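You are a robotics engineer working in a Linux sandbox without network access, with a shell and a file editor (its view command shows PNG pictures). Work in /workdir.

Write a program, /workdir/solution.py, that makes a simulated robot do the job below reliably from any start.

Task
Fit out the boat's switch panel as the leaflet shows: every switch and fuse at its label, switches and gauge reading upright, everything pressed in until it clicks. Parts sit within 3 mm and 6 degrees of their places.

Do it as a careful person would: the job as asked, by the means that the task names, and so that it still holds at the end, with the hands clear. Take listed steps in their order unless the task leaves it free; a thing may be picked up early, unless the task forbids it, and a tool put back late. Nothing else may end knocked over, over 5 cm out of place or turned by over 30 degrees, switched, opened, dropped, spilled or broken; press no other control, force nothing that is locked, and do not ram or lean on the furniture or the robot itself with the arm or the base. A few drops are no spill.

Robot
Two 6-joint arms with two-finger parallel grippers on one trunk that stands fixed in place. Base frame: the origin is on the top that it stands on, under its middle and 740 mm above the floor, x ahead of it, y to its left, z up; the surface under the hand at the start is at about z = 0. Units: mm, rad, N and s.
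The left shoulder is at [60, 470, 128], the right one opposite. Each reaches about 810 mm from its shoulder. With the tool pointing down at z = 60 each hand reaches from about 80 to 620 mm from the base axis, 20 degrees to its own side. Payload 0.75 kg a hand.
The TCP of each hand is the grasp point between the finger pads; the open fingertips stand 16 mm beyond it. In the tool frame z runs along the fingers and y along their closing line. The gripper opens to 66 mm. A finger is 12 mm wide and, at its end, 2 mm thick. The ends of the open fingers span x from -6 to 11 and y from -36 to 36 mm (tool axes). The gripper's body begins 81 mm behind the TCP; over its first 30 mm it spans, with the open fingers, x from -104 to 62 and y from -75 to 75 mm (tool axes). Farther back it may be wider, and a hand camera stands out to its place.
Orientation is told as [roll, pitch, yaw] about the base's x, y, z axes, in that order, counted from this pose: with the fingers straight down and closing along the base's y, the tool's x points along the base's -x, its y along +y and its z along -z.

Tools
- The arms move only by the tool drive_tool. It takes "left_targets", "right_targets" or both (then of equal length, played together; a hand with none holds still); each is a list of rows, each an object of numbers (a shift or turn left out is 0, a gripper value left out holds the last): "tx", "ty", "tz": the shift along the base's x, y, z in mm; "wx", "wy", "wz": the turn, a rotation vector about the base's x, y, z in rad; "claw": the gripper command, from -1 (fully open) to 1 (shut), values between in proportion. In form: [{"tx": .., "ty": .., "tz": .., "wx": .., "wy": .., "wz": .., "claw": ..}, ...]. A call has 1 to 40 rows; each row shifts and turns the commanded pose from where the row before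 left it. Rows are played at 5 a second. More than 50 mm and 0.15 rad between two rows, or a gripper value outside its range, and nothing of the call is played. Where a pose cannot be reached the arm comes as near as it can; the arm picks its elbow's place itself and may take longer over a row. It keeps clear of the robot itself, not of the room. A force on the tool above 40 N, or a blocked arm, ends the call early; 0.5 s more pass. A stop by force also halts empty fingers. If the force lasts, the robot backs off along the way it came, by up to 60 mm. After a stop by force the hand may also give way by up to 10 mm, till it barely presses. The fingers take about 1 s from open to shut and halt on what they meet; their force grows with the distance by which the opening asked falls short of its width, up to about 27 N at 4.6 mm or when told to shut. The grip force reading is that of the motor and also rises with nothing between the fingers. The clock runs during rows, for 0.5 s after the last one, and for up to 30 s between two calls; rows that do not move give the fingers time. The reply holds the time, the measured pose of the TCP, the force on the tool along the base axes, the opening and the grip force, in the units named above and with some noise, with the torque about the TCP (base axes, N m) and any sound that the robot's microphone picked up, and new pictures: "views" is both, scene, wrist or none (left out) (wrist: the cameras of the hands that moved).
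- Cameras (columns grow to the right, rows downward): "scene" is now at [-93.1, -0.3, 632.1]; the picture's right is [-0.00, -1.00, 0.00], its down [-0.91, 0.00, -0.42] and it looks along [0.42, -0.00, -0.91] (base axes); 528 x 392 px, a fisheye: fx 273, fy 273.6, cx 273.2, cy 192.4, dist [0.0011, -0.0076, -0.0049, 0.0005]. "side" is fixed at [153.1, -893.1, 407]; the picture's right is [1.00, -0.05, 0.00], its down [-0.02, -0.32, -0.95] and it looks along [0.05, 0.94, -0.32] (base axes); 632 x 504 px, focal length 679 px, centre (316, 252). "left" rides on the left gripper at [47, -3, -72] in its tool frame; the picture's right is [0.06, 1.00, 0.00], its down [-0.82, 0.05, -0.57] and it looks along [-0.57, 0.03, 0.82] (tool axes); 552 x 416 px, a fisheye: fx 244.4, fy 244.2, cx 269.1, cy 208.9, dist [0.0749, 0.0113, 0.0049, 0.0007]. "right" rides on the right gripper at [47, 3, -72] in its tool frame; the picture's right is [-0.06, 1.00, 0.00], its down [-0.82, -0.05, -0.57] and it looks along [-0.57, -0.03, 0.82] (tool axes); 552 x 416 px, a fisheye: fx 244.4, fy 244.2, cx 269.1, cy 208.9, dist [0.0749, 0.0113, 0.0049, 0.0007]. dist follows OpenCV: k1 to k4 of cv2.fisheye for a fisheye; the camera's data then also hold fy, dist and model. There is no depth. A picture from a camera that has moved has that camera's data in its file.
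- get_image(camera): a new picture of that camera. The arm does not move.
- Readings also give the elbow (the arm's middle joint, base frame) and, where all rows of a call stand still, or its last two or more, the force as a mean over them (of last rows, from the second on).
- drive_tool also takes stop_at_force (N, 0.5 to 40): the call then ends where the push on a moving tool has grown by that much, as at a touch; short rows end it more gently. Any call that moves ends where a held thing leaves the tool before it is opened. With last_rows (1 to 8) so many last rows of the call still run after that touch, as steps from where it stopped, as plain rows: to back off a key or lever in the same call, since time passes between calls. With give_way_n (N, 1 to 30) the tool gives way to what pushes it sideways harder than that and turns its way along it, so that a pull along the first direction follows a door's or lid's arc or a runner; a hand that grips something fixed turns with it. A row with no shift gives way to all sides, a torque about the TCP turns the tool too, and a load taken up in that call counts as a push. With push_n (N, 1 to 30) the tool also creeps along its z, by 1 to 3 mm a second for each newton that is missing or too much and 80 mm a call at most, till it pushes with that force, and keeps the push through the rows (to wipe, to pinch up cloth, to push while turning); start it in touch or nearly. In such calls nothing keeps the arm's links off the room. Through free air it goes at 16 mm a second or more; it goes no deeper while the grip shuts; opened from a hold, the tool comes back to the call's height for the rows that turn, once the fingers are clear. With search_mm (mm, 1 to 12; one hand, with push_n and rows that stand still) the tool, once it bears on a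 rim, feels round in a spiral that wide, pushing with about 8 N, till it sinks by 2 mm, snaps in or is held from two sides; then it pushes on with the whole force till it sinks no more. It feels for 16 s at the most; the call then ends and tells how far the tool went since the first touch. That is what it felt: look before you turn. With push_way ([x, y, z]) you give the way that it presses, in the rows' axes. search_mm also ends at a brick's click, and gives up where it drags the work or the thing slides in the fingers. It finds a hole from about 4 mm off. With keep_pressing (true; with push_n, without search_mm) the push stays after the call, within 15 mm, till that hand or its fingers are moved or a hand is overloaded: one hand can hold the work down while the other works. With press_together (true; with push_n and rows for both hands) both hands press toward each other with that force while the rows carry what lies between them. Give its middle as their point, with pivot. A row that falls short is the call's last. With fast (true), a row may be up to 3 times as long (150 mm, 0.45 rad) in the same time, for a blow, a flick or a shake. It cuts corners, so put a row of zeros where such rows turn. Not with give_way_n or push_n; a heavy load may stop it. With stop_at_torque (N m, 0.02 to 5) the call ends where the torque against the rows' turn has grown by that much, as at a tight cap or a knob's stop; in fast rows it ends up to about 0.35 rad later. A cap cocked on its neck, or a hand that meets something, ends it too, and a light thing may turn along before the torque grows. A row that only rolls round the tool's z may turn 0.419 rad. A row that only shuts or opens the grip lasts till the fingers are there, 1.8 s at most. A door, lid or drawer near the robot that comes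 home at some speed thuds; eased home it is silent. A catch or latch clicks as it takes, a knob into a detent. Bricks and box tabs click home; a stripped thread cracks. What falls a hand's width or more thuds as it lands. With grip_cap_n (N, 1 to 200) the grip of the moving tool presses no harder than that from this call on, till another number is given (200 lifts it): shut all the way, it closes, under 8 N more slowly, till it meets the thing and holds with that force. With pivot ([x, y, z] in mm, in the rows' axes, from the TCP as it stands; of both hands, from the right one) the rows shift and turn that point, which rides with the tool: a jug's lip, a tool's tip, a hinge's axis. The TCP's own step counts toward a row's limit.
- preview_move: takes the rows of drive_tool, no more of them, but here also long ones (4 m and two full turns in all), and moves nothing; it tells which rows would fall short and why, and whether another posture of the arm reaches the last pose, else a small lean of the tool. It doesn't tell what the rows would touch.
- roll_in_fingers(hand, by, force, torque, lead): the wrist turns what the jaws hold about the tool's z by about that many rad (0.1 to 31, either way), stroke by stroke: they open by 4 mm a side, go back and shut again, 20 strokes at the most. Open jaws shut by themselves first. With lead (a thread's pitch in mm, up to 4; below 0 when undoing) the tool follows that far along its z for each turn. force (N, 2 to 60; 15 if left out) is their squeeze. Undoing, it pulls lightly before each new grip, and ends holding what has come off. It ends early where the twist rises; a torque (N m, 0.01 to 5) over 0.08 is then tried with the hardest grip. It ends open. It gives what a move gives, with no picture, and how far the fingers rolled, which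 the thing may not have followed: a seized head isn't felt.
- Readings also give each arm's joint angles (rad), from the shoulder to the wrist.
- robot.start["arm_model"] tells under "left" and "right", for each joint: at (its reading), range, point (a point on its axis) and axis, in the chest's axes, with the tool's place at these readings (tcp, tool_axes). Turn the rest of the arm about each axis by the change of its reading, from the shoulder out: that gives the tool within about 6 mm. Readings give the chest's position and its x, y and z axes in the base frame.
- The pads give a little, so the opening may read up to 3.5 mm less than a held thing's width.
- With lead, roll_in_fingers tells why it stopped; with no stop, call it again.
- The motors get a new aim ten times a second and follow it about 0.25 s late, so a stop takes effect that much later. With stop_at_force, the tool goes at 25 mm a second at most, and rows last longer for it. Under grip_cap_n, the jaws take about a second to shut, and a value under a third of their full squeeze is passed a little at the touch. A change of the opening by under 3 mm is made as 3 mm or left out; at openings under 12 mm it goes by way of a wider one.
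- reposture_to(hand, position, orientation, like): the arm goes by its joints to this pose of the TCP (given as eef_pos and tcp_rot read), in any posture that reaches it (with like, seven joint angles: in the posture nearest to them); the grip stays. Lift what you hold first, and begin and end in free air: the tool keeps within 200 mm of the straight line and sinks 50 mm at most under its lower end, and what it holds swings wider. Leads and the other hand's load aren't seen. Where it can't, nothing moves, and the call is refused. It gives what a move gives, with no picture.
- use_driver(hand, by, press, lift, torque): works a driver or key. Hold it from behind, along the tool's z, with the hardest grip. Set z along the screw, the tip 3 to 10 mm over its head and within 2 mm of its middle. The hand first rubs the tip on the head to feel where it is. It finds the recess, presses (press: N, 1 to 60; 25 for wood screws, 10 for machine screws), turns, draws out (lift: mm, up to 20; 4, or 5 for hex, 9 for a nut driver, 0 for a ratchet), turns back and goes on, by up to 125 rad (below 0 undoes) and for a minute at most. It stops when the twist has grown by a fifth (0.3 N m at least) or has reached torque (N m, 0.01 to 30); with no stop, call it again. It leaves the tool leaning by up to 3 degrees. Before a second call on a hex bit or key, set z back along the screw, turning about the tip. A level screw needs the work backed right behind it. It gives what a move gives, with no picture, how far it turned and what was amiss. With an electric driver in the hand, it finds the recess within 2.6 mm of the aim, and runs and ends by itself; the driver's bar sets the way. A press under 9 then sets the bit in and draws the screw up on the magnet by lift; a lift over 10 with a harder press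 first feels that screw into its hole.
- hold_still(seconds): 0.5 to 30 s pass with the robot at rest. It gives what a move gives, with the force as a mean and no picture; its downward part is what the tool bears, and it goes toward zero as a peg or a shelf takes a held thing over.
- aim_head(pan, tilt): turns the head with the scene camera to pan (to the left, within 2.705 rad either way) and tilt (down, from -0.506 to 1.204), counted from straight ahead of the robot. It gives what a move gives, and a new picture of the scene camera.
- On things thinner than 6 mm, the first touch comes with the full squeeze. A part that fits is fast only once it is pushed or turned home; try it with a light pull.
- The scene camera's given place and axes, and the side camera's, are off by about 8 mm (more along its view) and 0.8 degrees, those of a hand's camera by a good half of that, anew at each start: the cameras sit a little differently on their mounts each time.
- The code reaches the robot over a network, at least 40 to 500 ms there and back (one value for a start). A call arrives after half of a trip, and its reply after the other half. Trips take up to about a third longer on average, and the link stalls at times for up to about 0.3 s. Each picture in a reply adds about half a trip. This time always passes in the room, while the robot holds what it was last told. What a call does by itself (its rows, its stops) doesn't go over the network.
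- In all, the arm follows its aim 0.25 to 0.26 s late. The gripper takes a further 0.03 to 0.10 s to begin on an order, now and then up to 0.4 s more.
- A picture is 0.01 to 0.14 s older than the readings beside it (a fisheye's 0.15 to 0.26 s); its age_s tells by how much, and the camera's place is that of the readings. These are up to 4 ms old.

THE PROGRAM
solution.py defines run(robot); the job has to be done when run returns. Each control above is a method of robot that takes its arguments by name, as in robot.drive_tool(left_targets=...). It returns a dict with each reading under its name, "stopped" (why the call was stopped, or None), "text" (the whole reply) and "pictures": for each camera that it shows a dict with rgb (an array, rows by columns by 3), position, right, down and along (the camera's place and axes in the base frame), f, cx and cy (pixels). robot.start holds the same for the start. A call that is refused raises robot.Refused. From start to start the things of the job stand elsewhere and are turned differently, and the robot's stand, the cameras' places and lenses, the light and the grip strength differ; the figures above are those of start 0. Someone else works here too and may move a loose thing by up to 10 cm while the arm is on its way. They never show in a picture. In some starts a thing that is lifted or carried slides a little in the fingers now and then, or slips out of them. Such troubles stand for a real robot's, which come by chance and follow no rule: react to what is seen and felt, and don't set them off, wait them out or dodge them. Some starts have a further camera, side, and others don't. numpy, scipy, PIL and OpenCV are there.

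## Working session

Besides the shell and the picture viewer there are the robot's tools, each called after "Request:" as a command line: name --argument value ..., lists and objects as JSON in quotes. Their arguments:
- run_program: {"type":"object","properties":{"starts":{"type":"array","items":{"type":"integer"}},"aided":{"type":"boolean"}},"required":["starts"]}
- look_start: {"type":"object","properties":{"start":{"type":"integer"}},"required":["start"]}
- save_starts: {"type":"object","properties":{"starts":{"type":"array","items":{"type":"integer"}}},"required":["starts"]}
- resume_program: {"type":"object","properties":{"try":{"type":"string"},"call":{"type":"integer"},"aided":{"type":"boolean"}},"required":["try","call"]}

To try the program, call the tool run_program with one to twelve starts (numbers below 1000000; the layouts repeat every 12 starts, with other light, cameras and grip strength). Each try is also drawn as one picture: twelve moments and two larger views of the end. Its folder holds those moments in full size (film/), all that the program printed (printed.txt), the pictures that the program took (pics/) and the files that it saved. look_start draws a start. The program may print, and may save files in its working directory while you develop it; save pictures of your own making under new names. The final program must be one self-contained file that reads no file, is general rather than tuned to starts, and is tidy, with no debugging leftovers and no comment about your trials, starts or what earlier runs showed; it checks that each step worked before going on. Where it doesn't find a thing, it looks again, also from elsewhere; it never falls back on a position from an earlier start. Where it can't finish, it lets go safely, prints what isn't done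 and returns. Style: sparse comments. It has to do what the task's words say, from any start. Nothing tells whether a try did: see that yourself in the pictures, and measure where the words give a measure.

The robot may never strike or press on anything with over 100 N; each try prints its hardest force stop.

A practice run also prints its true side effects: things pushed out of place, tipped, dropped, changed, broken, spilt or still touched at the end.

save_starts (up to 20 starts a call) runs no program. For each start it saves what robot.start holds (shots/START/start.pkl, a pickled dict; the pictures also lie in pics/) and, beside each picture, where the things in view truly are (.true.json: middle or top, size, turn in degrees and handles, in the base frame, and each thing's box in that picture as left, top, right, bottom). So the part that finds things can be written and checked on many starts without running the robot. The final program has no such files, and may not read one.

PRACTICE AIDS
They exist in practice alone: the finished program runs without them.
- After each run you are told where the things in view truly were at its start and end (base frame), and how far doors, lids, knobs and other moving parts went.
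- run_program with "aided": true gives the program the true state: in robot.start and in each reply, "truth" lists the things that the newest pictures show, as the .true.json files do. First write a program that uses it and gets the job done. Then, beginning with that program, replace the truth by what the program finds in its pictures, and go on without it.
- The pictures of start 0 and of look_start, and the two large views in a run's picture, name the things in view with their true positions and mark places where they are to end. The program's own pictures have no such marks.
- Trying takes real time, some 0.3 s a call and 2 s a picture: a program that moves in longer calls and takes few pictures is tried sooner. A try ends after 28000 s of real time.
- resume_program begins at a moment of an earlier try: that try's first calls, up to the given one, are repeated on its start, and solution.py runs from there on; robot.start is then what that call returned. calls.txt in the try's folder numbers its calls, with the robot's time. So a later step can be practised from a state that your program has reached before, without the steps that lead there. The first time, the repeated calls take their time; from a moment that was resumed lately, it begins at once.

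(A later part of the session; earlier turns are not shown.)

Request:
run_program --starts '[408,409,410,411,412,413,414,415,416,417,418,419]'

```text
start 408: the program ran to its end; ended at 1030 s after 588 calls; force stops 0; side effects: none; picture: runs/041_start408/film.png
truly, at the start (base frame, mm): red rocker switch middle [89.0, 114.0, 18.0], turned -53.0 degrees; white rocker switch middle [100.0, 169.0, 18.0], turned -85.0 degrees; blue rocker switch middle [118.0, 238.0, 18.0], turned -56.0 degrees; green rocker switch middle [321.0, 84.0, 18.0], turned -105.0 degrees; yellow rocker switch middle [329.0, 135.0, 18.0], turned -108.0 degrees; orange fuse middle [214.0, -266.0, 17.0], turned -94.0 degrees; purple fuse middle [281.0, -271.0, 17.0], turned -94.0 degrees; red fuse middle [146.0, -262.0, 17.0], turned -94.0 degrees; yellow fuse middle [248.0, -269.0, 17.0], turned -94.0 degrees; blue fuse middle [180.0, -264.0, 17.0], turned -94.0 degrees; volt gauge middle [164.0, -344.0, 17.0], turned -104.0 degrees; power outlet middle [223.0, -339.0, 20.0], turned -101.0 degrees; rubber dust cap middle [336.0, -349.0, 12.0], turned -66.0 degrees; fuse stand middle [214.0, -266.0, 7.0], turned -4.0 degrees; switch panel leaflet middle [488.0, -34.0, 133.0], turned -96.0 degrees
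truly, at the end (base frame, mm): red rocker switch middle [225.0, 72.0, 46.0], turned -90.0 degrees; white rocker switch middle [225.0, 30.0, 46.0], turned -90.0 degrees; blue rocker switch middle [225.0, -12.0, 46.0], turned -90.0 degrees; green rocker switch middle [225.0, -54.0, 46.0], turned -90.0 degrees; yellow rocker switch middle [225.0, -96.0, 46.0], turned -90.0 degrees; orange fuse middle [183.0, 72.0, 59.0], turned -90.0 degrees; purple fuse middle [183.0, 30.0, 59.0], turned -90.0 degrees; red fuse middle [183.0, -12.0, 59.0], turned -90.0 degrees; yellow fuse middle [183.0, -54.0, 59.0], turned -89.0 degrees; blue fuse middle [183.0, -96.0, 59.0], turned -89.0 degrees; volt gauge middle [244.0, -148.0, 41.0], turned -90.0 degrees; power outlet middle [186.0, -148.0, 38.0], turned 154.0 degrees; rubber dust cap middle [186.0, -148.0, 61.0], turned 114.0 degrees; fuse stand middle [214.0, -266.0, 7.0], turned -5.0 degrees; motor rotor middle [235.0, -840.0, 50.0], turned -80.0 degrees
The panel is fitted out.

start 409: the program ran to its end; ended at 1019 s after 638 calls; force stops 0; side effects: none; picture: runs/041_start409/film.png
truly, at the start (base frame, mm): red rocker switch middle [134.0, 267.0, 18.0], turned -124.0 degrees; white rocker switch middle [40.0, 123.0, 18.0], turned -74.0 degrees; blue rocker switch middle [241.0, 224.0, 18.0], turned -105.0 degrees; green rocker switch middle [215.0, 166.0, 18.0], turned -108.0 degrees; yellow rocker switch middle [316.0, 211.0, 18.0], turned -112.0 degrees; orange fuse middle [197.0, -246.0, 17.0], turned -96.0 degrees; purple fuse middle [265.0, -253.0, 17.0], turned -96.0 degrees; red fuse middle [129.0, -239.0, 17.0], turned -96.0 degrees; yellow fuse middle [231.0, -250.0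, 17.0], turned -96.0 degrees; blue fuse middle [163.0, -243.0, 17.0], turned -96.0 degrees; volt gauge middle [46.0, -306.0, 17.0], turned -98.0 degrees; power outlet middle [162.0, -354.0, 20.0], turned -84.0 degrees; rubber dust cap middle [246.0, -346.0, 12.0], turned -97.0 degrees; switch panel leaflet middle [486.0, -136.0, 133.0], turned -74.0 degrees; fuse stand middle [197.0, -246.0, 7.0], turned -6.0 degrees
truly, at the end (base frame, mm): red rocker switch middle [225.0, 72.0, 46.0], turned -90.0 degrees; white rocker switch middle [225.0, 30.0, 46.0], turned -90.0 degrees; blue rocker switch middle [225.0, -12.0, 46.0], turned -90.0 degrees; green rocker switch middle [225.0, -54.0, 46.0], turned -90.0 degrees; yellow rocker switch middle [225.0, -96.0, 46.0], turned -90.0 degrees; orange fuse middle [183.0, 72.0, 59.0], turned -89.0 degrees; purple fuse middle [183.0, 30.0, 59.0], turned -89.0 degrees; red fuse middle [183.0, -12.0, 59.0], turned -90.0 degrees; yellow fuse middle [183.0, -54.0, 59.0], turned -91.0 degrees; blue fuse middle [183.0, -96.0, 59.0], turned -90.0 degrees; volt gauge middle [244.0, -148.0, 41.0], turned -90.0 degrees; power outlet middle [186.0, -148.0, 38.0], turned 67.0 degrees; rubber dust cap middle [186.0, -148.0, 61.0], turned 83.0 degrees; fuse stand middle [199.0, -246.0, 7.0], turned -6.0 degrees; switch panel leaflet middle [486.0, -136.0, 133.0], turned -74.0 degrees; motor rotor middle [235.0, -840.0, 50.0], turned -80.0 degrees
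The panel is fitted out.

start 410: the program ran to its end; ended at 1320 s after 656 calls; force stops 0; side effects: none; picture: runs/041_start410/film.png
truly, at the start (base frame, mm): red rocker switch middle [162.0, 300.0, 18.0], turned -124.0 degrees; white rocker switch middle [90.0, 181.0, 18.0], turned -69.0 degrees; blue rocker switch middle [169.0, 203.0, 18.0], turned -62.0 degrees; green rocker switch middle [357.0, 109.0, 18.0], turned -88.0 degrees; yellow rocker switch middle [300.0, 186.0, 18.0], turned -94.0 degrees; orange fuse middle [347.0, -171.0, 17.0], turned -76.0 degrees; purple fuse middle [413.0, -155.0, 17.0], turned -76.0 degrees; red fuse middle [281.0, -188.0, 17.0], turned -76.0 degrees; yellow fuse middle [380.0, -163.0, 17.0], turned -76.0 degrees; blue fuse middle [314.0, -180.0, 17.0], turned -76.0 degrees; volt gauge middle [195.0, -316.0, 17.0], turned -107.0 degrees; power outlet middle [174.0, -234.0, 20.0], turned -122.0 degrees; rubber dust cap middle [437.0, -301.0, 12.0], turned -60.0 degrees; fuse stand middle [347.0, -172.0, 7.0], turned 14.0 degrees; switch panel leaflet middle [601.0, 56.0, 133.0], turned -93.0 degrees
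truly, at the end (base frame, mm): red rocker switch middle [275.0, 122.0, 46.0], turned -90.0 degrees; white rocker switch middle [275.0, 80.0, 46.0], turned -90.0 degrees; blue rocker switch middle [275.0, 38.0, 46.0], turned -90.0 degrees; green rocker switch middle [275.0, -4.0, 46.0], turned -90.0 degrees; yellow rocker switch middle [275.0, -46.0, 46.0], turned -90.0 degrees; orange fuse middle [233.0, 122.0, 59.0], turned -89.0 degrees; purple fuse middle [233.0, 80.0, 59.0], turned -89.0 degrees; red fuse middle [233.0, 38.0, 59.0], turned -90.0 degrees; yellow fuse middle [233.0, -4.0, 59.0], turned -90.0 degrees; blue fuse middle [233.0, -46.0, 59.0], turned -90.0 degrees; volt gauge middle [294.0, -98.0, 41.0], turned -90.0 degrees; power outlet middle [236.0, -98.0, 38.0], turned 45.0 degrees; rubber dust cap middle [236.0, -98.0, 61.0], turned 105.0 degrees; fuse stand middle [349.0, -171.0, 7.0], turned 15.0 degrees; motor rotor middle [285.0, -790.0, 50.0], turned -80.0 degrees; rotor holder middle [285.0, -820.0, 10.0], turned -90.0 degrees
The panel is fitted out.

start 411: the program ran to its end; ended at 1014 s after 626 calls; force stops 0; side effects: none; picture: runs/041_start411/film.png
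truly, at the start (base frame, mm): red rocker switch middle [35.0, 196.0, 18.0], turned -93.0 degrees; white rocker switch middle [-3.0, 147.0, 18.0], turned -69.0 degrees; blue rocker switch middle [143.0, 278.0, 18.0], turned -93.0 degrees; green rocker switch middle [118.0, 223.0, 18.0], turned -86.0 degrees; yellow rocker switch middle [273.0, 130.0, 18.0], turned -113.0 degrees; orange fuse middle [189.0, -191.0, 17.0], turned -93.0 degrees; purple fuse middle [257.0, -194.0, 17.0], turned -93.0 degrees; red fuse middle [121.0, -188.0, 17.0], turned -93.0 degrees; yellow fuse middle [223.0, -192.0, 17.0], turned -93.0 degrees; blue fuse middle [155.0, -189.0, 17.0], turned -93.0 degrees; volt gauge middle [46.0, -222.0, 17.0], turned -58.0 degrees; power outlet middle [100.0, -312.0, 20.0], turned -78.0 degrees; rubber dust cap middle [260.0, -280.0, 12.0], turned -87.0 degrees; switch panel leaflet middle [467.0, -39.0, 133.0], turned -90.0 degrees; fuse stand middle [189.0, -191.0, 7.0], turned -3.0 degrees
truly, at the end (base frame, mm): red rocker switch middle [175.0, 122.0, 46.0], turned -90.0 degrees; white rocker switch middle [175.0, 80.0, 46.0], turned -91.0 degrees; blue rocker switch middle [175.0, 38.0, 46.0], turned -90.0 degrees; green rocker switch middle [175.0, -4.0, 46.0], turned -90.0 degrees; yellow rocker switch middle [175.0, -46.0, 46.0], turned -90.0 degrees; orange fuse middle [133.0, 122.0, 59.0], turned -90.0 degrees; purple fuse middle [133.0, 80.0, 59.0], turned -90.0 degrees; red fuse middle [133.0, 38.0, 59.0], turned -90.0 degrees; yellow fuse middle [133.0, -4.0, 59.0], turned -90.0 degrees; blue fuse middle [133.0, -46.0, 59.0], turned -90.0 degrees; volt gauge middle [194.0, -98.0, 41.0], turned -90.0 degrees; power outlet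 middle [136.0, -98.0, 38.0], turned 40.0 degrees; rubber dust cap middle [136.0, -98.0, 61.0], turned 123.0 degrees; fuse stand middle [188.0, -191.0, 7.0], turned -2.0 degrees; motor rotor middle [185.0, -790.0, 50.0], turned -80.0 degrees; rotor holder middle [185.0, -820.0, 10.0], turned -90.0 degrees
The panel is fitted out.

start 412: the program ran to its end; ended at 1075 s after 630 calls; force stops 0; side effects: none; picture: runs/041_start412/film.png
truly, at the start (base frame, mm): red rocker switch middle [62.0, 230.0, 18.0], turned -123.0 degrees; white rocker switch middle [73.0, 99.0, 18.0], turned -129.0 degrees; blue rocker switch middle [301.0, 117.0, 18.0], turned -80.0 degrees; green rocker switch middle [204.0, 139.0, 18.0], turned -85.0 degrees; yellow rocker switch middle [384.0, 163.0, 18.0], turned -98.0 degrees; orange fuse middle [275.0, -236.0, 17.0], turned -93.0 degrees; purple fuse middle [343.0, -239.0, 17.0], turned -93.0 degrees; red fuse middle [207.0, -232.0, 17.0], turned -93.0 degrees; yellow fuse middle [309.0, -237.0, 17.0], turned -93.0 degrees; blue fuse middle [241.0, -234.0, 17.0], turned -93.0 degrees; volt gauge middle [42.0, -247.0, 17.0], turned -49.0 degrees; power outlet middle [156.0, -345.0, 17.0], turned -51.0 degrees; rubber dust cap middle [415.0, -318.0, 12.0], turned -99.0 degrees; switch panel leaflet middle [545.0, 29.0, 133.0], turned -96.0 degrees; fuse stand middle [275.0, -236.0, 7.0], turned -3.0 degrees
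truly, at the end (base frame, mm): red rocker switch middle [225.0, 72.0, 46.0], turned -90.0 degrees; white rocker switch middle [225.0, 30.0, 46.0], turned -90.0 degrees; blue rocker switch middle [225.0, -12.0, 46.0], turned -90.0 degrees; green rocker switch middle [225.0, -54.0, 46.0], turned -90.0 degrees; yellow rocker switch middle [225.0, -96.0, 46.0], turned -90.0 degrees; orange fuse middle [183.0, 72.0, 59.0], turned -90.0 degrees; purple fuse middle [183.0, 30.0, 59.0], turned -90.0 degrees; red fuse middle [183.0, -12.0, 59.0], turned -90.0 degrees; yellow fuse middle [183.0, -54.0, 59.0], turned -90.0 degrees; blue fuse middle [183.0, -96.0, 59.0], turned -91.0 degrees; volt gauge middle [244.0, -148.0, 41.0], turned -90.0 degrees; power outlet middle [186.0, -148.0, 38.0], turned -177.0 degrees; rubber dust cap middle [186.0, -148.0, 61.0], turned 21.0 degrees; fuse stand middle [275.0, -236.0, 7.0], turned -3.0 degrees; motor rotor middle [235.0, -840.0, 50.0], turned -80.0 degrees
The panel is fitted out.

start 413: the program ran to its end; ended at 975 s after 609 calls; force stops 0; side effects: none; picture: runs/041_start413/film.png
truly, at the start (base frame, mm): red rocker switch middle [47.0, 262.0, 18.0], turned -85.0 degrees; white rocker switch middle [0.0, 216.0, 18.0], turned -99.0 degrees; blue rocker switch middle [156.0, 317.0, 18.0], turned -88.0 degrees; green rocker switch middle [118.0, 211.0, 18.0], turned -113.0 degrees; yellow rocker switch middle [304.0, 216.0, 18.0], turned -74.0 degrees; orange fuse middle [158.0, -201.0, 17.0], turned -90.0 degrees; purple fuse middle [226.0, -201.0, 17.0], turned -90.0 degrees; red fuse middle [90.0, -201.0, 17.0], turned -90.0 degrees; yellow fuse middle [192.0, -201.0, 17.0],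 turned -90.0 degrees; blue fuse middle [124.0, -201.0, 17.0], turned -90.0 degrees; volt gauge middle [-6.0, -164.0, 17.0], turned -116.0 degrees; power outlet middle [84.0, -320.0, 20.0], turned -96.0 degrees; rubber dust cap middle [204.0, -306.0, 12.0], turned -117.0 degrees; switch panel leaflet middle [448.0, -77.0, 133.0], turned -80.0 degrees; fuse stand middle [158.0, -201.0, 7.0], turned 0.0 degrees
truly, at the end (base frame, mm): red rocker switch middle [175.0, 122.0, 46.0], turned -90.0 degrees; white rocker switch middle [175.0, 80.0, 46.0], turned -90.0 degrees; blue rocker switch middle [175.0, 38.0, 46.0], turned -90.0 degrees; green rocker switch middle [175.0, -4.0, 46.0], turned -90.0 degrees; yellow rocker switch middle [175.0, -46.0, 46.0], turned -90.0 degrees; orange fuse middle [133.0, 122.0, 59.0], turned -90.0 degrees; purple fuse middle [133.0, 80.0, 59.0], turned -90.0 degrees; red fuse middle [133.0, 38.0, 59.0], turned -90.0 degrees; yellow fuse middle [133.0, -4.0, 59.0], turned -90.0 degrees; blue fuse middle [133.0, -46.0, 59.0], turned -90.0 degrees; volt gauge middle [194.0, -98.0, 41.0], turned -90.0 degrees; power outlet middle [136.0, -98.0, 38.0], turned 87.0 degrees; rubber dust cap middle [136.0, -98.0, 61.0], turned 61.0 degrees; fuse stand middle [160.0, -199.0, 7.0], turned 1.0 degrees; motor rotor middle [185.0, -790.0, 50.0], turned -80.0 degrees; switch panel leaflet middle [448.0, -77.0, 133.0], turned -80.0 degrees
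The panel is fitted out.

start 414: the program ran to its end; ended at 946 s after 573 calls; force stops 0; side effects: none; picture: runs/041_start414/film.png
truly, at the start (base frame, mm): red rocker switch middle [291.0, -181.0, 18.0], turned 69.0 degrees; white rocker switch middle [214.0, -262.0, 18.0], turned 69.0 degrees; blue rocker switch middle [67.0, -305.0, 18.0], turned 83.0 degrees; green rocker switch middle [220.0, -199.0, 18.0], turned 110.0 degrees; yellow rocker switch middle [3.0, -138.0, 18.0], turned 111.0 degrees; orange fuse middle [221.0, 201.0, 17.0], turned 82.0 degrees; purple fuse middle [154.0, 210.0, 17.0], turned 82.0 degrees; red fuse middle [289.0, 192.0, 17.0], turned 82.0 degrees; yellow fuse middle [188.0, 206.0, 17.0], turned 82.0 degrees; blue fuse middle [255.0, 196.0, 17.0], turned 82.0 degrees; volt gauge middle [78.0, 225.0, 17.0], turned 135.0 degrees; power outlet middle [163.0, 285.0, 20.0], turned 61.0 degrees; rubber dust cap middle [10.0, 252.0, 12.0], turned 60.0 degrees; fuse stand middle [221.0, 201.0, 7.0], turned 172.0 degrees
truly, at the end (base frame, mm): red rocker switch middle [125.0, -122.0, 46.0], turned 90.0 degrees; white rocker switch middle [125.0, -80.0, 46.0], turned 90.0 degrees; blue rocker switch middle [125.0, -38.0, 46.0], turned 90.0 degrees; green rocker switch middle [125.0, 4.0, 46.0], turned 90.0 degrees; yellow rocker switch middle [125.0, 46.0, 46.0], turned 90.0 degrees; orange fuse middle [167.0, -122.0, 59.0], turned 90.0 degrees; purple fuse middle [167.0, -80.0, 59.0], turned 90.0 degrees; red fuse middle [167.0, -38.0, 59.0], turned 90.0 degrees; yellow fuse middle [167.0, 4.0, 59.0], turned 90.0 degrees; blue fuse middle [167.0, 46.0, 59.0], turned 91.0 degrees; volt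 gauge middle [106.0, 98.0, 41.0], turned 90.0 degrees; power outlet middle [164.0, 98.0, 38.0], turned 77.0 degrees; rubber dust cap middle [164.0, 98.0, 61.0], turned -74.0 degrees; fuse stand middle [223.0, 199.0, 7.0], turned 172.0 degrees; motor rotor middle [115.0, 790.0, 50.0], turned 100.0 degrees
The panel is fitted out.

start 415: the program ran to its end; ended at 986 s after 626 calls; force stops 0; side effects: none; picture: runs/041_start415/film.png
truly, at the start (base frame, mm): red rocker switch middle [43.0, 233.0, 18.0], turned -108.0 degrees; white rocker switch middle [134.0, 162.0, 18.0], turned -94.0 degrees; blue rocker switch middle [320.0, 93.0, 18.0], turned -101.0 degrees; green rocker switch middle [319.0, 40.0, 18.0], turned -55.0 degrees; yellow rocker switch middle [261.0, 218.0, 18.0], turned -79.0 degrees; orange fuse middle [210.0, -258.0, 17.0], turned -85.0 degrees; purple fuse middle [278.0, -252.0, 17.0], turned -85.0 degrees; red fuse middle [142.0, -263.0, 17.0], turned -85.0 degrees; yellow fuse middle [244.0, -255.0, 17.0], turned -85.0 degrees; blue fuse middle [176.0, -260.0, 17.0], turned -85.0 degrees; volt gauge middle [54.0, -236.0, 17.0], turned -112.0 degrees; power outlet middle [210.0, -326.0, 20.0], turned -84.0 degrees; rubber dust cap middle [275.0, -386.0, 12.0], turned -98.0 degrees; fuse stand middle [210.0, -258.0, 7.0], turned 5.0 degrees; switch panel leaflet middle [504.0, -169.0, 133.0], turned -103.0 degrees
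truly, at the end (base frame, mm): red rocker switch middle [225.0, 72.0, 46.0], turned -90.0 degrees; white rocker switch middle [225.0, 30.0, 46.0], turned -90.0 degrees; blue rocker switch middle [225.0, -12.0, 46.0], turned -91.0 degrees; green rocker switch middle [225.0, -54.0, 46.0], turned -90.0 degrees; yellow rocker switch middle [225.0, -96.0, 46.0], turned -90.0 degrees; orange fuse middle [183.0, 72.0, 59.0], turned -90.0 degrees; purple fuse middle [183.0, 30.0, 59.0], turned -91.0 degrees; red fuse middle [183.0, -12.0, 59.0], turned -90.0 degrees; yellow fuse middle [183.0, -54.0, 59.0], turned -90.0 degrees; blue fuse middle [183.0, -96.0, 59.0], turned -90.0 degrees; volt gauge middle [244.0, -148.0, 41.0], turned -91.0 degrees; power outlet middle [186.0, -148.0, 38.0], turned -132.0 degrees; rubber dust cap middle [186.0, -148.0, 61.0], turned -144.0 degrees; fuse stand middle [209.0, -257.0, 7.0], turned 5.0 degrees; switch panel leaflet middle [504.0, -169.0, 133.0], turned -103.0 degrees; motor rotor middle [235.0, -840.0, 50.0], turned -80.0 degrees
The panel is fitted out.

start 416: the program ran to its end; ended at 1052 s after 603 calls; force stops 0; side effects: none; picture: runs/041_start416/film.png
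truly, at the start (base frame, mm): red rocker switch middle [24.0, 207.0, 18.0], turned -68.0 degrees; white rocker switch middle [23.0, 146.0, 18.0], turned -94.0 degrees; blue rocker switch middle [107.0, 245.0, 18.0], turned -109.0 degrees; green rocker switch middle [185.0, 216.0, 18.0], turned -108.0 degrees; yellow rocker switch middle [294.0, 97.0, 18.0], turned -57.0 degrees; orange fuse middle [207.0, -195.0, 17.0], turned -99.0 degrees; purple fuse middle [274.0, -206.0, 17.0], turned -99.0 degrees; red fuse middle [140.0, -184.0, 17.0], turned -99.0 degrees; yellow fuse middle [240.0, -200.0, 17.0], turned -99.0 degrees; blue fuse middle [173.0, -189.0, 17.0], turned -99.0 degrees; volt gauge middle [61.0, -169.0, 17.0], turned -70.0 degrees; power outlet middle [54.0, -269.0, 20.0], turned -62.0 degrees; rubber dust cap middle [136.0, -333.0, 12.0], turned -95.0 degrees; switch panel leaflet middle [497.0, -37.0, 133.0], turned -97.0 degrees; fuse stand middle [207.0, -195.0, 7.0], turned -9.0 degrees
truly, at the end (base frame, mm): red rocker switch middle [175.0, 122.0, 46.0], turned -90.0 degrees; white rocker switch middle [175.0, 80.0, 46.0], turned -90.0 degrees; blue rocker switch middle [175.0, 38.0, 46.0], turned -90.0 degrees; green rocker switch middle [175.0, -4.0, 46.0], turned -90.0 degrees; yellow rocker switch middle [175.0, -46.0, 46.0], turned -90.0 degrees; orange fuse middle [133.0, 122.0, 59.0], turned -90.0 degrees; purple fuse middle [133.0, 80.0, 59.0], turned -90.0 degrees; red fuse middle [133.0, 38.0, 59.0], turned -90.0 degrees; yellow fuse middle [133.0, -4.0, 59.0], turned -91.0 degrees; blue fuse middle [133.0, -46.0, 59.0], turned -90.0 degrees; volt gauge middle [194.0, -98.0, 41.0], turned -92.0 degrees; power outlet middle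 [136.0, -98.0, 38.0], turned 58.0 degrees; rubber dust cap middle [136.0, -98.0, 61.0], turned 84.0 degrees; fuse stand middle [206.0, -193.0, 7.0], turned -9.0 degrees; motor rotor middle [185.0, -790.0, 50.0], turned -80.0 degrees; rotor holder middle [185.0, -820.0, 10.0], turned -90.0 degrees
The panel is fitted out.

start 417: the program ran to its end; ended at 1016 s after 633 calls; force stops 0; side effects: none; picture: runs/041_start417/film.png
truly, at the start (base frame, mm): red rocker switch middle [190.0, -283.0, 18.0], turned 91.0 degrees; white rocker switch middle [305.0, -112.0, 18.0], turned 109.0 degrees; blue rocker switch middle [180.0, -233.0, 18.0], turned 122.0 degrees; green rocker switch middle [229.0, -107.0, 18.0], turned 103.0 degrees; yellow rocker switch middle [87.0, -226.0, 18.0], turned 63.0 degrees; orange fuse middle [174.0, 188.0, 17.0], turned 96.0 degrees; purple fuse middle [106.0, 181.0, 17.0], turned 96.0 degrees; red fuse middle [241.0, 195.0, 17.0], turned 96.0 degrees; yellow fuse middle [140.0, 185.0, 17.0], turned 96.0 degrees; blue fuse middle [208.0, 192.0, 17.0], turned 96.0 degrees; volt gauge middle [200.0, 267.0, 17.0], turned 64.0 degrees; power outlet middle [-5.0, 226.0, 20.0], turned 124.0 degrees; rubber dust cap middle [85.0, 267.0, 12.0], turned 70.0 degrees; fuse stand middle [174.0, 188.0, 7.0], turned -174.0 degrees
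truly, at the end (base frame, mm): red rocker switch middle [125.0, -122.0, 46.0], turned 90.0 degrees; white rocker switch middle [125.0, -80.0, 46.0], turned 90.0 degrees; blue rocker switch middle [125.0, -38.0, 46.0], turned 90.0 degrees; green rocker switch middle [125.0, 4.0, 46.0], turned 90.0 degrees; yellow rocker switch middle [125.0, 46.0, 46.0], turned 90.0 degrees; orange fuse middle [167.0, -122.0, 60.0], turned 90.0 degrees; purple fuse middle [167.0, -80.0, 59.0], turned 90.0 degrees; red fuse middle [167.0, -38.0, 59.0], turned 90.0 degrees; yellow fuse middle [167.0, 4.0, 59.0], turned 90.0 degrees; blue fuse middle [167.0, 46.0, 60.0], turned 90.0 degrees; volt gauge middle [106.0, 98.0, 41.0], turned 90.0 degrees; power outlet middle [164.0, 98.0, 38.0], turned -100.0 degrees; rubber dust cap middle [164.0, 98.0, 61.0], turned -111.0 degrees; fuse stand middle [173.0, 188.0, 7.0], turned -174.0 degrees; motor rotor middle [115.0, 790.0, 50.0], turned 100.0 degrees
The panel is fitted out.

start 418: the program ran to its end; ended at 959 s after 570 calls; force stops 0; side effects: none; picture: runs/041_start418/film.png
truly, at the start (base frame, mm): red rocker switch middle [69.0, 167.0, 18.0], turned -110.0 degrees; white rocker switch middle [175.0, 201.0, 18.0], turned -71.0 degrees; blue rocker switch middle [300.0, 231.0, 18.0], turned -90.0 degrees; green rocker switch middle [245.0, 152.0, 18.0], turned -60.0 degrees; yellow rocker switch middle [312.0, 129.0, 18.0], turned -121.0 degrees; orange fuse middle [143.0, -234.0, 17.0], turned -99.0 degrees; purple fuse middle [210.0, -244.0, 17.0], turned -99.0 degrees; red fuse middle [76.0, -223.0, 17.0], turned -99.0 degrees; yellow fuse middle [177.0, -239.0, 17.0], turned -99.0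 degrees; volt gauge middle [173.0, -336.0, 17.0], turned -75.0 degrees; power outlet middle [299.0, -260.0, 20.0], turned -114.0 degrees; rubber dust cap middle [312.0, -347.0, 12.0], turned -104.0 degrees; switch panel leaflet middle [513.0, -105.0, 133.0], turned -79.0 degrees; fuse stand middle [143.0, -234.0, 7.0], turned -9.0 degrees
truly, at the end (base frame, mm): red rocker switch middle [225.0, 72.0, 46.0], turned -90.0 degrees; white rocker switch middle [225.0, 30.0, 46.0], turned -90.0 degrees; blue rocker switch middle [225.0, -12.0, 46.0], turned -90.0 degrees; green rocker switch middle [225.0, -54.0, 46.0], turned -91.0 degrees; yellow rocker switch middle [225.0, -96.0, 46.0], turned -90.0 degrees; orange fuse middle [183.0, 72.0, 59.0], turned -90.0 degrees; purple fuse middle [183.0, 30.0, 59.0], turned -89.0 degrees; red fuse middle [183.0, -12.0, 59.0], turned -90.0 degrees; yellow fuse middle [183.0, -54.0, 59.0], turned -90.0 degrees; blue fuse middle [183.0, -96.0, 59.0], turned -90.0 degrees; volt gauge middle [244.0, -148.0, 41.0], turned -91.0 degrees; power outlet middle [186.0, -148.0, 38.0], turned 112.0 degrees; rubber dust cap middle [186.0, -148.0, 61.0], turned 118.0 degrees; fuse stand middle [147.0, -235.0, 7.0], turned -8.0 degrees; switch panel leaflet middle [513.0, -105.0, 133.0], turned -79.0 degrees; motor rotor middle [235.0, -840.0, 50.0], turned -80.0 degrees
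The panel is fitted out.

start 419: the program ran to its end; ended at 2031 s after 1051 calls; force stops 0; side effects: none; picture: runs/041_start419/film.png
truly, at the start (base frame, mm): red rocker switch middle [49.0, 226.0, 18.0], turned -94.0 degrees; white rocker switch middle [162.0, 168.0, 18.0], turned -107.0 degrees; blue rocker switch middle [309.0, 226.0, 18.0], turned -124.0 degrees; green rocker switch middle [320.0, 76.0, 18.0], turned -89.0 degrees; yellow rocker switch middle [407.0, 134.0, 18.0], turned -85.0 degrees; orange fuse middle [217.0, -239.0, 17.0], turned -95.0 degrees; purple fuse middle [285.0, -246.0, 17.0], turned -95.0 degrees; red fuse middle [150.0, -233.0, 17.0], turned -95.0 degrees; yellow fuse middle [251.0, -243.0, 17.0], turned -95.0 degrees; blue fuse middle [183.0, -236.0, 17.0], turned -95.0 degrees; volt gauge middle [131.0, -325.0, 17.0], turned -65.0 degrees; power outlet middle [210.0, -378.0, 20.0], turned -95.0 degrees; rubber dust cap middle [321.0, -307.0, 12.0], turned -106.0 degrees; fuse stand middle [217.0, -239.0, 7.0], turned -5.0 degrees; switch panel leaflet middle [510.0, -170.0, 133.0], turned -104.0 degrees
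truly, at the end (base frame, mm): red rocker switch middle [225.0, 72.0, 46.0], turned -90.0 degrees; white rocker switch middle [225.0, 30.0, 46.0], turned -90.0 degrees; blue rocker switch middle [225.0, -12.0, 46.0], turned -90.0 degrees; green rocker switch middle [225.0, -54.0, 46.0], turned -90.0 degrees; yellow rocker switch middle [225.0, -96.0, 46.0], turned -90.0 degrees; orange fuse middle [183.0, 72.0, 59.0], turned -90.0 degrees; purple fuse middle [183.0, 30.0, 59.0], turned -90.0 degrees; red fuse middle [183.0, -12.0, 59.0], turned -90.0 degrees; yellow fuse middle [183.0, -54.0, 59.0], turned -90.0 degrees; blue fuse middle [183.0, -96.0, 59.0], turned -90.0 degrees; volt gauge middle [271.0, -252.0, 31.0], turned -124.0 degrees; power outlet middle [210.0, -378.0, 20.0], turned -95.0 degrees; rubber dust cap middle [321.0, -307.0, 12.0], turned -106.0 degrees; fuse stand middle [222.0, -237.0, 7.0], turned -5.0 degrees; switch panel leaflet middle [510.0, -170.0, 133.0], turned -104.0 degrees; motor rotor middle [235.0, -840.0, 50.0], turned -80.0 degrees
Trying again: the gauge has slipped out.
Trying again: the gauge is not to be found.
Trying again: the gauge is not where it was.
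Trying again: the gauge is not to be found.
Trying again: the gauge is not to be found.
Trying again: the gauge is not to be found.
Trying again: the gauge is not to be found.
Trying again: the gauge is not to be found.
Trying again: the gauge is not to be found.
Trying again: the gauge is not to be found.
Stopped: the next step has to wait for this one.
Not fitted: gauge, outlet, dust cap.
```

View /workdir/runs/041_start419/film.png

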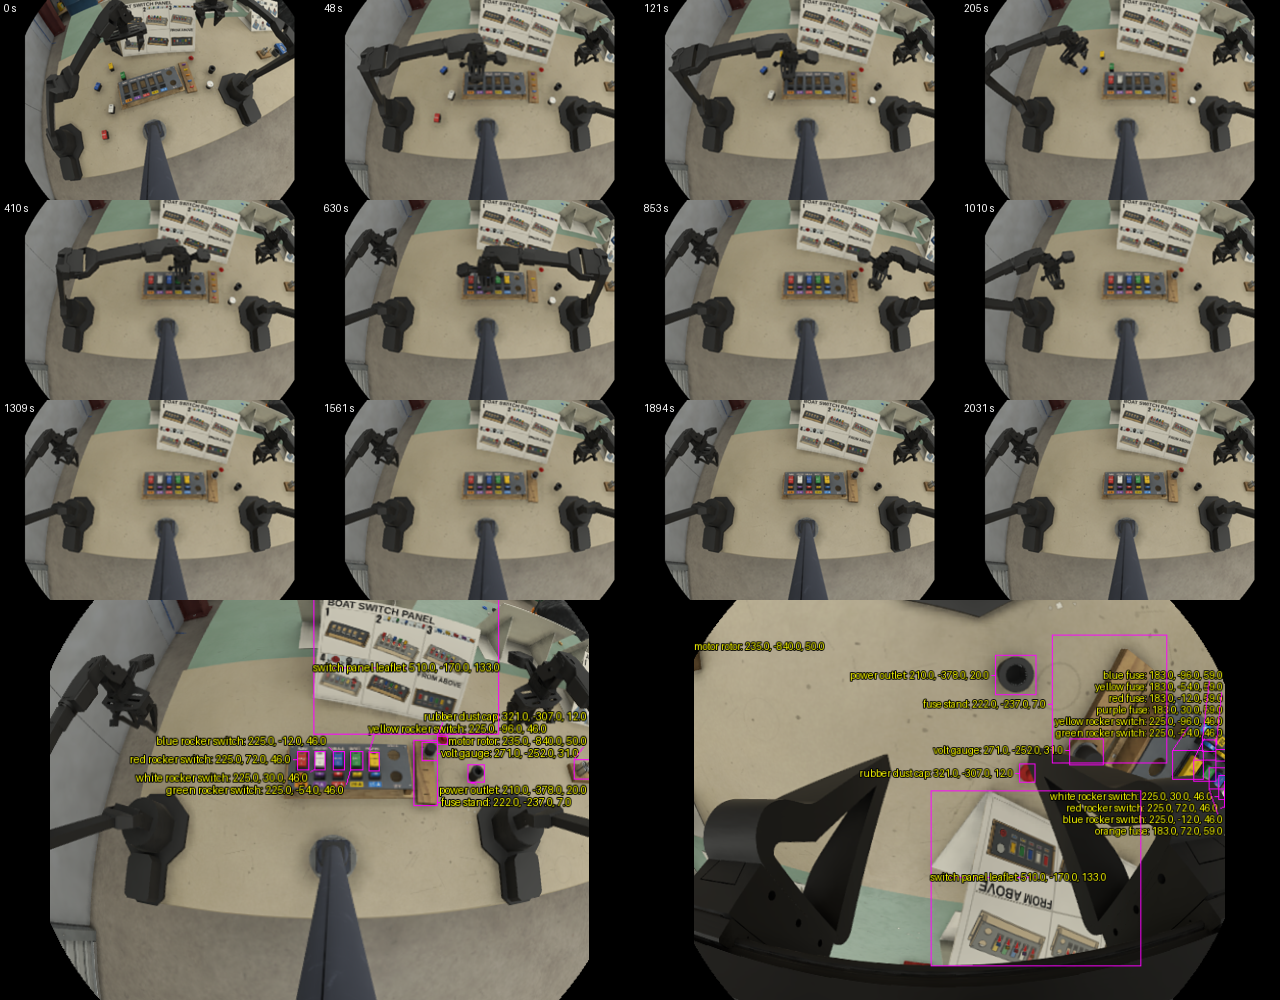

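```bash
cd /workdir && cat src/h_find.py
```

```text
# ---------------------------------------------------------------- finding things

def evidence(real, ground, colour):
    """From -1 where a colour is not the one sought to 1 where it is; 0 where the background has that colour."""
    vivid, dark = np.linalg.norm(tint(colour)) > 0.2, max(colour) < 70

    def features(rgb):
        rgb = np.maximum(rgb, 0.75 * min(colour) * dark)
        return tint(rgb) + (0.15 if vivid else 0.6) * np.log(rgb + 30).mean(-1, keepdims=True)

    got, signs = features(real) - features(ground), []
    for sheen in (0, 0.045) if vivid else (0,):
        way = features((np.power(colour, 2.2) + sheen * 255 ** 2.2) ** (1 / 2.2)) - features(ground)
        size = np.linalg.norm(way, axis=-1) + 1e-3
        share = np.clip(np.sum(got * way, -1) / size ** 2, 0, 1.5)
        off = np.linalg.norm(got - share[..., None] * way, axis=-1) / (0.06 + 0.25 * size * np.maximum(share, 0.5))
        match = np.clip((share - 0.15) / 0.55, 0, 1) * np.exp(-off ** 2 / 2)
        signs.append((2 * match - 1) * np.clip(size / 0.25 - 1 if dark else size / 0.1 - 0.7, 0, 1))
    return np.max(signs, 0) * (np.linalg.norm(tint(ground) - tint(colour), axis=-1) > 0.12 if vivid else 1)


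def best_of(scored):
    return max(scored, key=lambda each: each[0])


def grid(xs, ys):
    return np.stack(np.meshgrid(xs, ys), -1)


class View:
    """A picture, its camera's true pose and what rides with the camera. Colours are balanced by the table's."""

    def __init__(self, room, picture, camera, riders=(), gain=1.0):
        self.room, self.picture, self.camera, self.riders = room, picture, camera, list(riders)
        self.up, self.gain = camera[2, :3], gain
        pixels = grid(*(np.arange(10, size - 10, 10) for size in picture.size))
        rays = picture.rays(pixels).reshape(-1, 3)
        x, y, _ = self.meet(rays, 0).T
        bare = (render(self.scene(), rays, self.up, TABLE)[2] < 0) & picture.shows(pixels).ravel()
        bare &= (rays @ self.up < -0.3) & (np.abs(x - 200) < 250) & (np.abs(y) < 400)
        if bare.sum() > 80:
            colours = picture.rgb[pixels[..., 1], pixels[..., 0]].reshape(-1, 3)[bare].astype(float)
            low, high = np.percentile(colours.sum(1), (45, 85))
            self.gain = TABLE / np.median(colours[(colours.sum(1) >= low) & (colours.sum(1) <= high)], 0)
        picture.image = (picture.rgb * self.gain).astype(np.float32)

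    def scene(self, without=None):
        return self.room.scene(self.camera, without) + self.riders

    def meet(self, rays, height):
        rays = rays @ self.camera[:3, :3].T
        return self.camera[:3, 3] + rays * ((height - self.camera[2, 3]) / np.minimum(rays[..., 2:], -1e-3))

    def pixel(self, point):
        return self.picture.project(apply(inverse(self.camera), point))

    def candidates(self, thing):
        """Rays toward the likeliest blots of the thing's colour."""
        points = np.dstack([grid(np.arange(-100, 560, 2.0), np.arange(-460, 460, 2.0)), np.full((460, 330), 20.0)])
        pixels = self.pixel(points)
        shown = self.picture.shows(pixels)
        seen = apply(inverse(self.camera), points[shown])
        depth, ground, owner = render(self.scene(thing), unit(seen), self.up, TABLE)
        free = (owner <= 0) | (depth > np.linalg.norm(seen, axis=1))
        blots = np.zeros(shown.shape, np.float32)
        blots[shown] = free * np.maximum(0, evidence(self.picture.sample(pixels)[shown], ground, thing.colour))
        width = np.sqrt(thing.size[0] * thing.size[1]) / 6
        blots = blur(blots, width) - blur(blots, 2.5 * width)
        peaks = np.argwhere((blots == cv2.dilate(blots, np.ones((9, 9)))) & (blots > max(0.04, 0.2 * blots.max())))
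        peaks = sorted(map(tuple, peaks), key=lambda peak: -blots[peak])
        return [unit(apply(inverse(self.camera), points[peak])) for peak in peaks]

    def guesses(self, thing, ray, rests):
        """The best pose along a ray for each way of resting, with its rough score."""
        for rest, floor in itertools.product(rests, (0, 14, PLATE_Z)):
            slotted = isinstance(thing, Fuse) and rest is thing.rests[0]
            height = floor - 7 * slotted + apply(rest, thing.centre)[2]
            middle = self.meet(ray, height)
            if floor not in (self.room.floor(middle, thing, margin) for margin in (0, 8)) or slotted and floor != 14:
                continue
            patch, best = Patch(self, thing, middle), (-np.inf,)
            if slotted:
                yaws = [yaw_of(self.room.stand.pose) + PI / 2]
            elif abs(rest[2, 2]) < 0.9:
                yaws = np.arange(0, 2 * PI, PI / 10)
            else:
                yaws = [0] if thing.round else np.arange(0, PI, PI / 16)
            for yaw in yaws:
                pose = flat(*middle[:2], yaw, floor - 7 * slotted) @ rest
                score, towards = patch.slide(pose)
                if score > best[0]:
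                    best = score, shift(*self.meet(towards, height) - middle) @ pose
            yield best

    def fit(self, thing, pose, doubt=3.0):
        """Fits the edges of a resting thing."""
        middle = apply(pose, thing.centre)
        spin = 1e-4 if thing.round and abs(pose[2, 2]) > 0.99 else 0.1
        height, rock = 0.4, 0.005 + 0.04 * (abs(pose[2, 2]) < 0.99)
        if middle[2] > PLATE_Z + 2:
            height, rock = (0.6, 0.05) if self.room.in_seat(thing, pose) else (3, 0.15)
        into = adjoint(inverse(pose) @ shift(*middle))
        covariance = into @ spread(doubt, doubt, height, rock, rock, spin) @ into.T
        distance = np.linalg.norm(middle - self.camera[:3, 3])
        reach = int(np.clip(2.2 * doubt * self.picture.focal[0] / distance, 3, 14))
        return Fit(self.picture, thing.solids, inverse(self.camera) @ pose, covariance, self.scene(thing), self.up,
                   TABLE, (reach, reach // 4 + 2, 3))

    def refine(self, thing, pose):
        """How well a thing explains the picture once its edges are fitted, and its pose."""
        fit = self.fit(thing, pose)
        pose, by_edges = self.camera @ fit.pose, 0.6 if np.linalg.norm(fit.pose[:3, 3]) < 300 else 0.25
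        return self.rate(thing, pose) * (1 - by_edges * max(0, 1 - fit.quality / 0.5)), pose

    def rate(self, thing, pose):
        return Patch(self, thing, apply(pose, thing.centre)).rate(pose)

    def shows(self, thing, pose):
        patch = Patch(self, thing, apply(pose, thing.centre))
        kinds, depth = patch.masks(pose)
        return np.sum((kinds < 3) & patch.shown & (depth < patch.depth + 0.5)) > 0.6 * np.sum(kinds < 3)

    def track(self, thing, pose):
        """Finds a thing again near a pose."""
        middle = apply(pose, thing.centre)
        patch, rough = Patch(self, thing, middle), []
        for yaw in [0] if thing.round and abs(pose[2, 2]) > 0.99 else (0, 0.12, -0.12, 0.25, -0.25):
            turned = flat(*middle[:2], yaw) @ shift(*-middle[:2]) @ pose
            score, towards = patch.slide(turned)
            rough.append((score - 20 * abs(yaw), shift(*self.meet(towards, middle[2]) - middle) @ turned))
        return self.refine(thing, best_of(rough)[1])

    def find(self, thing, toppled=True):
        """Finds a thing anywhere in the picture; upright is the likelier way to rest."""
        def trust(pose):
            refutals = sum(np.linalg.norm(apply(pose, thing.centre) - at) < 15 for at in thing.refuted)
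            return (0.85 if self.riders else 0.3) ** refutals

        best, rays = (0.0, None), self.candidates(thing)
        for rests, odds in ((thing.rests[:1], 1), (thing.rests[1:] * toppled, 0.8)):
            if best[0] < 0.62:
                guesses = itertools.islice(filter(None, (list(self.guesses(thing, ray, rests)) for ray in rays)), 5)
                rough = [(self.rate(thing, pose) * trust(pose), pose) for _, pose in itertools.chain(*guesses)]
                rough.sort(key=lambda each: -each[0])
                fine = [self.refine(thing, pose) for score, pose in rough[:3] if score > 0.1]
                best = best_of([best] + [(odds * trust(pose) * score, pose) for score, pose in fine])
        return best

    def upright(self, part, pose):
        """The pose turned about the part's axis as the marks on its top say, and how clear they are."""
        top = pose @ shift(z=part.size[2])
        if not part.marked or unit(self.camera[:3, 3] - top[:3, 3]) @ top[:3, 2] < 0.4:
            return 0.0, pose
        if part.round:
            args = self.picture, self.camera, dial_model(), (11.6, 11.6)
            score, seen = match_from_above(*args, top, 2.0, np.radians(np.arange(0, 360, 4)), 0.4)
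            score, seen = match_from_above(*args, seen, 0.8, np.radians(np.arange(-4, 4.1, 0.5)), 0.2)
            return score, pose @ turn(z=yaw_of(inverse(top) @ seen))
        face = np.log(plan_view(self.picture, self.camera, top, (5, 14), 1.0)[0].clip(0) + 30)
        plain = np.median(face[[6, 7, 8, -7, -8, -9]], (0, 1))
        low, high = (np.percentile(np.linalg.norm(end - plain, axis=-1).mean(0), 20) for end in (face[:3], face[-3:]))
        return abs(high - low) / (high + low + 0.1), pose @ turn(z=PI * (low > high))

    def blades(self, pose):
        """The same for a fuse that lies flat, by the side on which its two blades show."""
        poses = pose, pose @ shift(z=26) @ turn(y=PI)
        tips = shift(z=2.2) @ turn(x=PI / 2)
        faces = [plan_view(self.picture, self.camera, each @ tips, (9.4, 1.2), 1.175)[0] for each in poses]
        stripes = [np.linalg.norm((-1, 2, -2, 2, -1) @ np.log(face.clip(0) + 30).mean(0)[::4]) for face in faces]
        return np.ptp(stripes) / (sum(stripes) + 0.5), poses[np.argmax(stripes)]


class Patch:
    """The part of a picture around a thing, as evidence for its own colour and for its dark body."""

    def __init__(self, view, thing, middle):
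        self.view, self.thing = view, thing
        distance = np.linalg.norm(middle - view.camera[:3, 3])
        self.step = thing.radius / 15 * view.picture.focal[0] / distance
        pixels = view.pixel(middle) + self.step * grid(*[np.arange(-27, 28)] * 2)
        self.rays, self.shown = view.picture.rays(pixels), view.picture.shows(pixels)
        depth, ground, _ = render(view.scene(thing), self.rays.reshape(-1, 3), view.up, TABLE)
        self.depth, real = depth.reshape(self.shown.shape), view.picture.sample(pixels)
        free = self.shown & (self.depth > distance - thing.radius)
        ground = ground.reshape(real.shape)
        if free.any():
            gains = np.median((ground / (np.abs(real) + 1))[free], 0)
            real = real * np.clip(gains / gains.mean(), 0.93, 1.07) * np.clip(gains.mean(), 0.85, 1.6)
        self.signs = [(free * evidence(real, ground, colour)).astype(np.float32) for colour in (thing.colour, DARK)]
        self.kinds = np.array([0 if tuple(solid.colours[0]) == thing.colour else 1 if solid.colours[0].max() < 70 else 2
                               for solid in thing.solids] + [3])

    def masks(self, pose):
        seen = inverse(self.view.camera) @ pose
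        solids = [([solid], seen) for solid in self.thing.solids]
        depth, colour, owner = render(solids, self.rays.reshape(-1, 3), self.view.up, TABLE)
        kinds = self.kinds[owner]
        if min(self.thing.colour) > 200:  # white in the shade tells nothing
            kinds[(kinds == 0) & (colour.min(1) < 170)] = 2
        return kinds.reshape(self.shown.shape), depth.reshape(self.shown.shape)

    def slide(self, pose):
        kinds = self.masks(pose)[0][9:-9, 9:-9]
        sums = sum(cv2.matchTemplate(sign, np.float32(kinds == k), cv2.TM_CCORR) for k, sign in enumerate(self.signs))
        _, score, _, (x, y) = cv2.minMaxLoc(sums)
        return score, self.rays[y + 18, x + 18]

    def rate(self, pose):
        """About 1 where the thing's colours fill its outline and do not spill over it."""
        kinds, depth = self.masks(pose)
        visible = self.shown & (depth < self.depth + 0.5)
        away = cv2.distanceTransform((kinds == 3).astype(np.uint8), cv2.DIST_L2, 3) - 1 / self.step
        score = area = 0
        for k, weight in enumerate((1, 0.5 * (1 in self.kinds))):
            score += weight * self.signs[k][visible & (kinds == k)].sum()
            area += weight * max(np.sum(visible & (kinds == k)), 0.4 * np.sum(kinds == k))
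        return (score - np.maximum(self.signs[0], 0)[(away > 1) & (away < 6)].sum()) / max(area, 1)


class Looks:
    """A part's marks and shading, pixel by pixel, to know it by in later pictures. Poses are in the camera's frame."""

    def __init__(self, view, part, pose):
        rays = view.picture.rays(view.picture.project(apply(pose, part.centre)) + grid(*[np.arange(-75, 76)] * 2))
        depth, _, owner = render([(part.solids, pose), *view.riders], rays.reshape(-1, 3), view.up, TABLE)
        self.mask = cv2.erode(np.float32(owner == 0).reshape(rays.shape[:2]), np.ones((4, 4)))
        self.points = apply(inverse(pose), rays * np.minimum(depth, 300).reshape(*rays.shape[:2], 1))
        self.first = self.marks(view.picture, pose)

    def marks(self, picture, pose):
        grey = self.mask * np.log(picture.sample(picture.project(apply(pose, self.points))).clip(0).mean(2) + 30)
        fine, coarse = (blur(grey, sigma) / (blur(self.mask, sigma) + 1e-6) for sigma in (1, 4))
        return unit((np.tanh((fine - coarse) / 0.08) * self.mask).ravel())

    def likeness(self, picture, pose):
        return self.marks(picture, pose) @ self.first


def find_leaflet(view):
    """The leaning board's pose, by the pattern of its pictures."""
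    template = blur(top_view(PRINT, (230, 170), 5.0).mean(2), 1.5)[::3, ::3].ravel()
    points = apply(LEANING, np.c_[grid(np.arange(-230, 231, 15), np.arange(-19, 322, 15)).reshape(-1, 2), 0 * template])
    grey = blur(np.log(view.picture.image.mean(2) + 30), 3)

    def best(places):
        scores = []
        for chunk in np.array_split(np.array(places), 1 + len(places) // 500):
            pixels = view.pixel(np.array([apply(flat(*place), points) for place in chunk]))
            shown = view.picture.shows(pixels)
            values = cv2.remap(grey, *np.moveaxis(pixels, -1, 0).astype(np.float32), cv2.INTER_LINEAR)
            shown &= values > np.log(100)
            count = shown.sum(1, keepdims=True) + 1e-6
            a, b = (shown * (v - np.sum(v * shown, 1, keepdims=True) / count) for v in (values, template))
            sizes = np.sum(a * a + 1e-3, 1) * np.sum(b * b, 1) + 1e-6
            scores.append(np.sum(a * b, 1) * np.sqrt(shown.mean(1) / sizes))
        return np.concatenate(scores).max(), places[np.concatenate(scores).argmax()]

    facing = yaw_of(view.room.panel)
    places = [(*apply(view.room.panel, (x, y, 0))[:2], facing + yaw)
              for x in range(-300, 301, 20) for y in range(80, 461, 20) for yaw in np.arange(-0.6, 0.61, 0.15)]
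    score, place = best(places)
    nudges = itertools.product(range(-15, 16, 5), range(-15, 16, 5), np.arange(-0.1, 0.11, 0.025))
    score, place = best([np.add(place, nudge) for nudge in nudges])
    return score, flat(*place)
```

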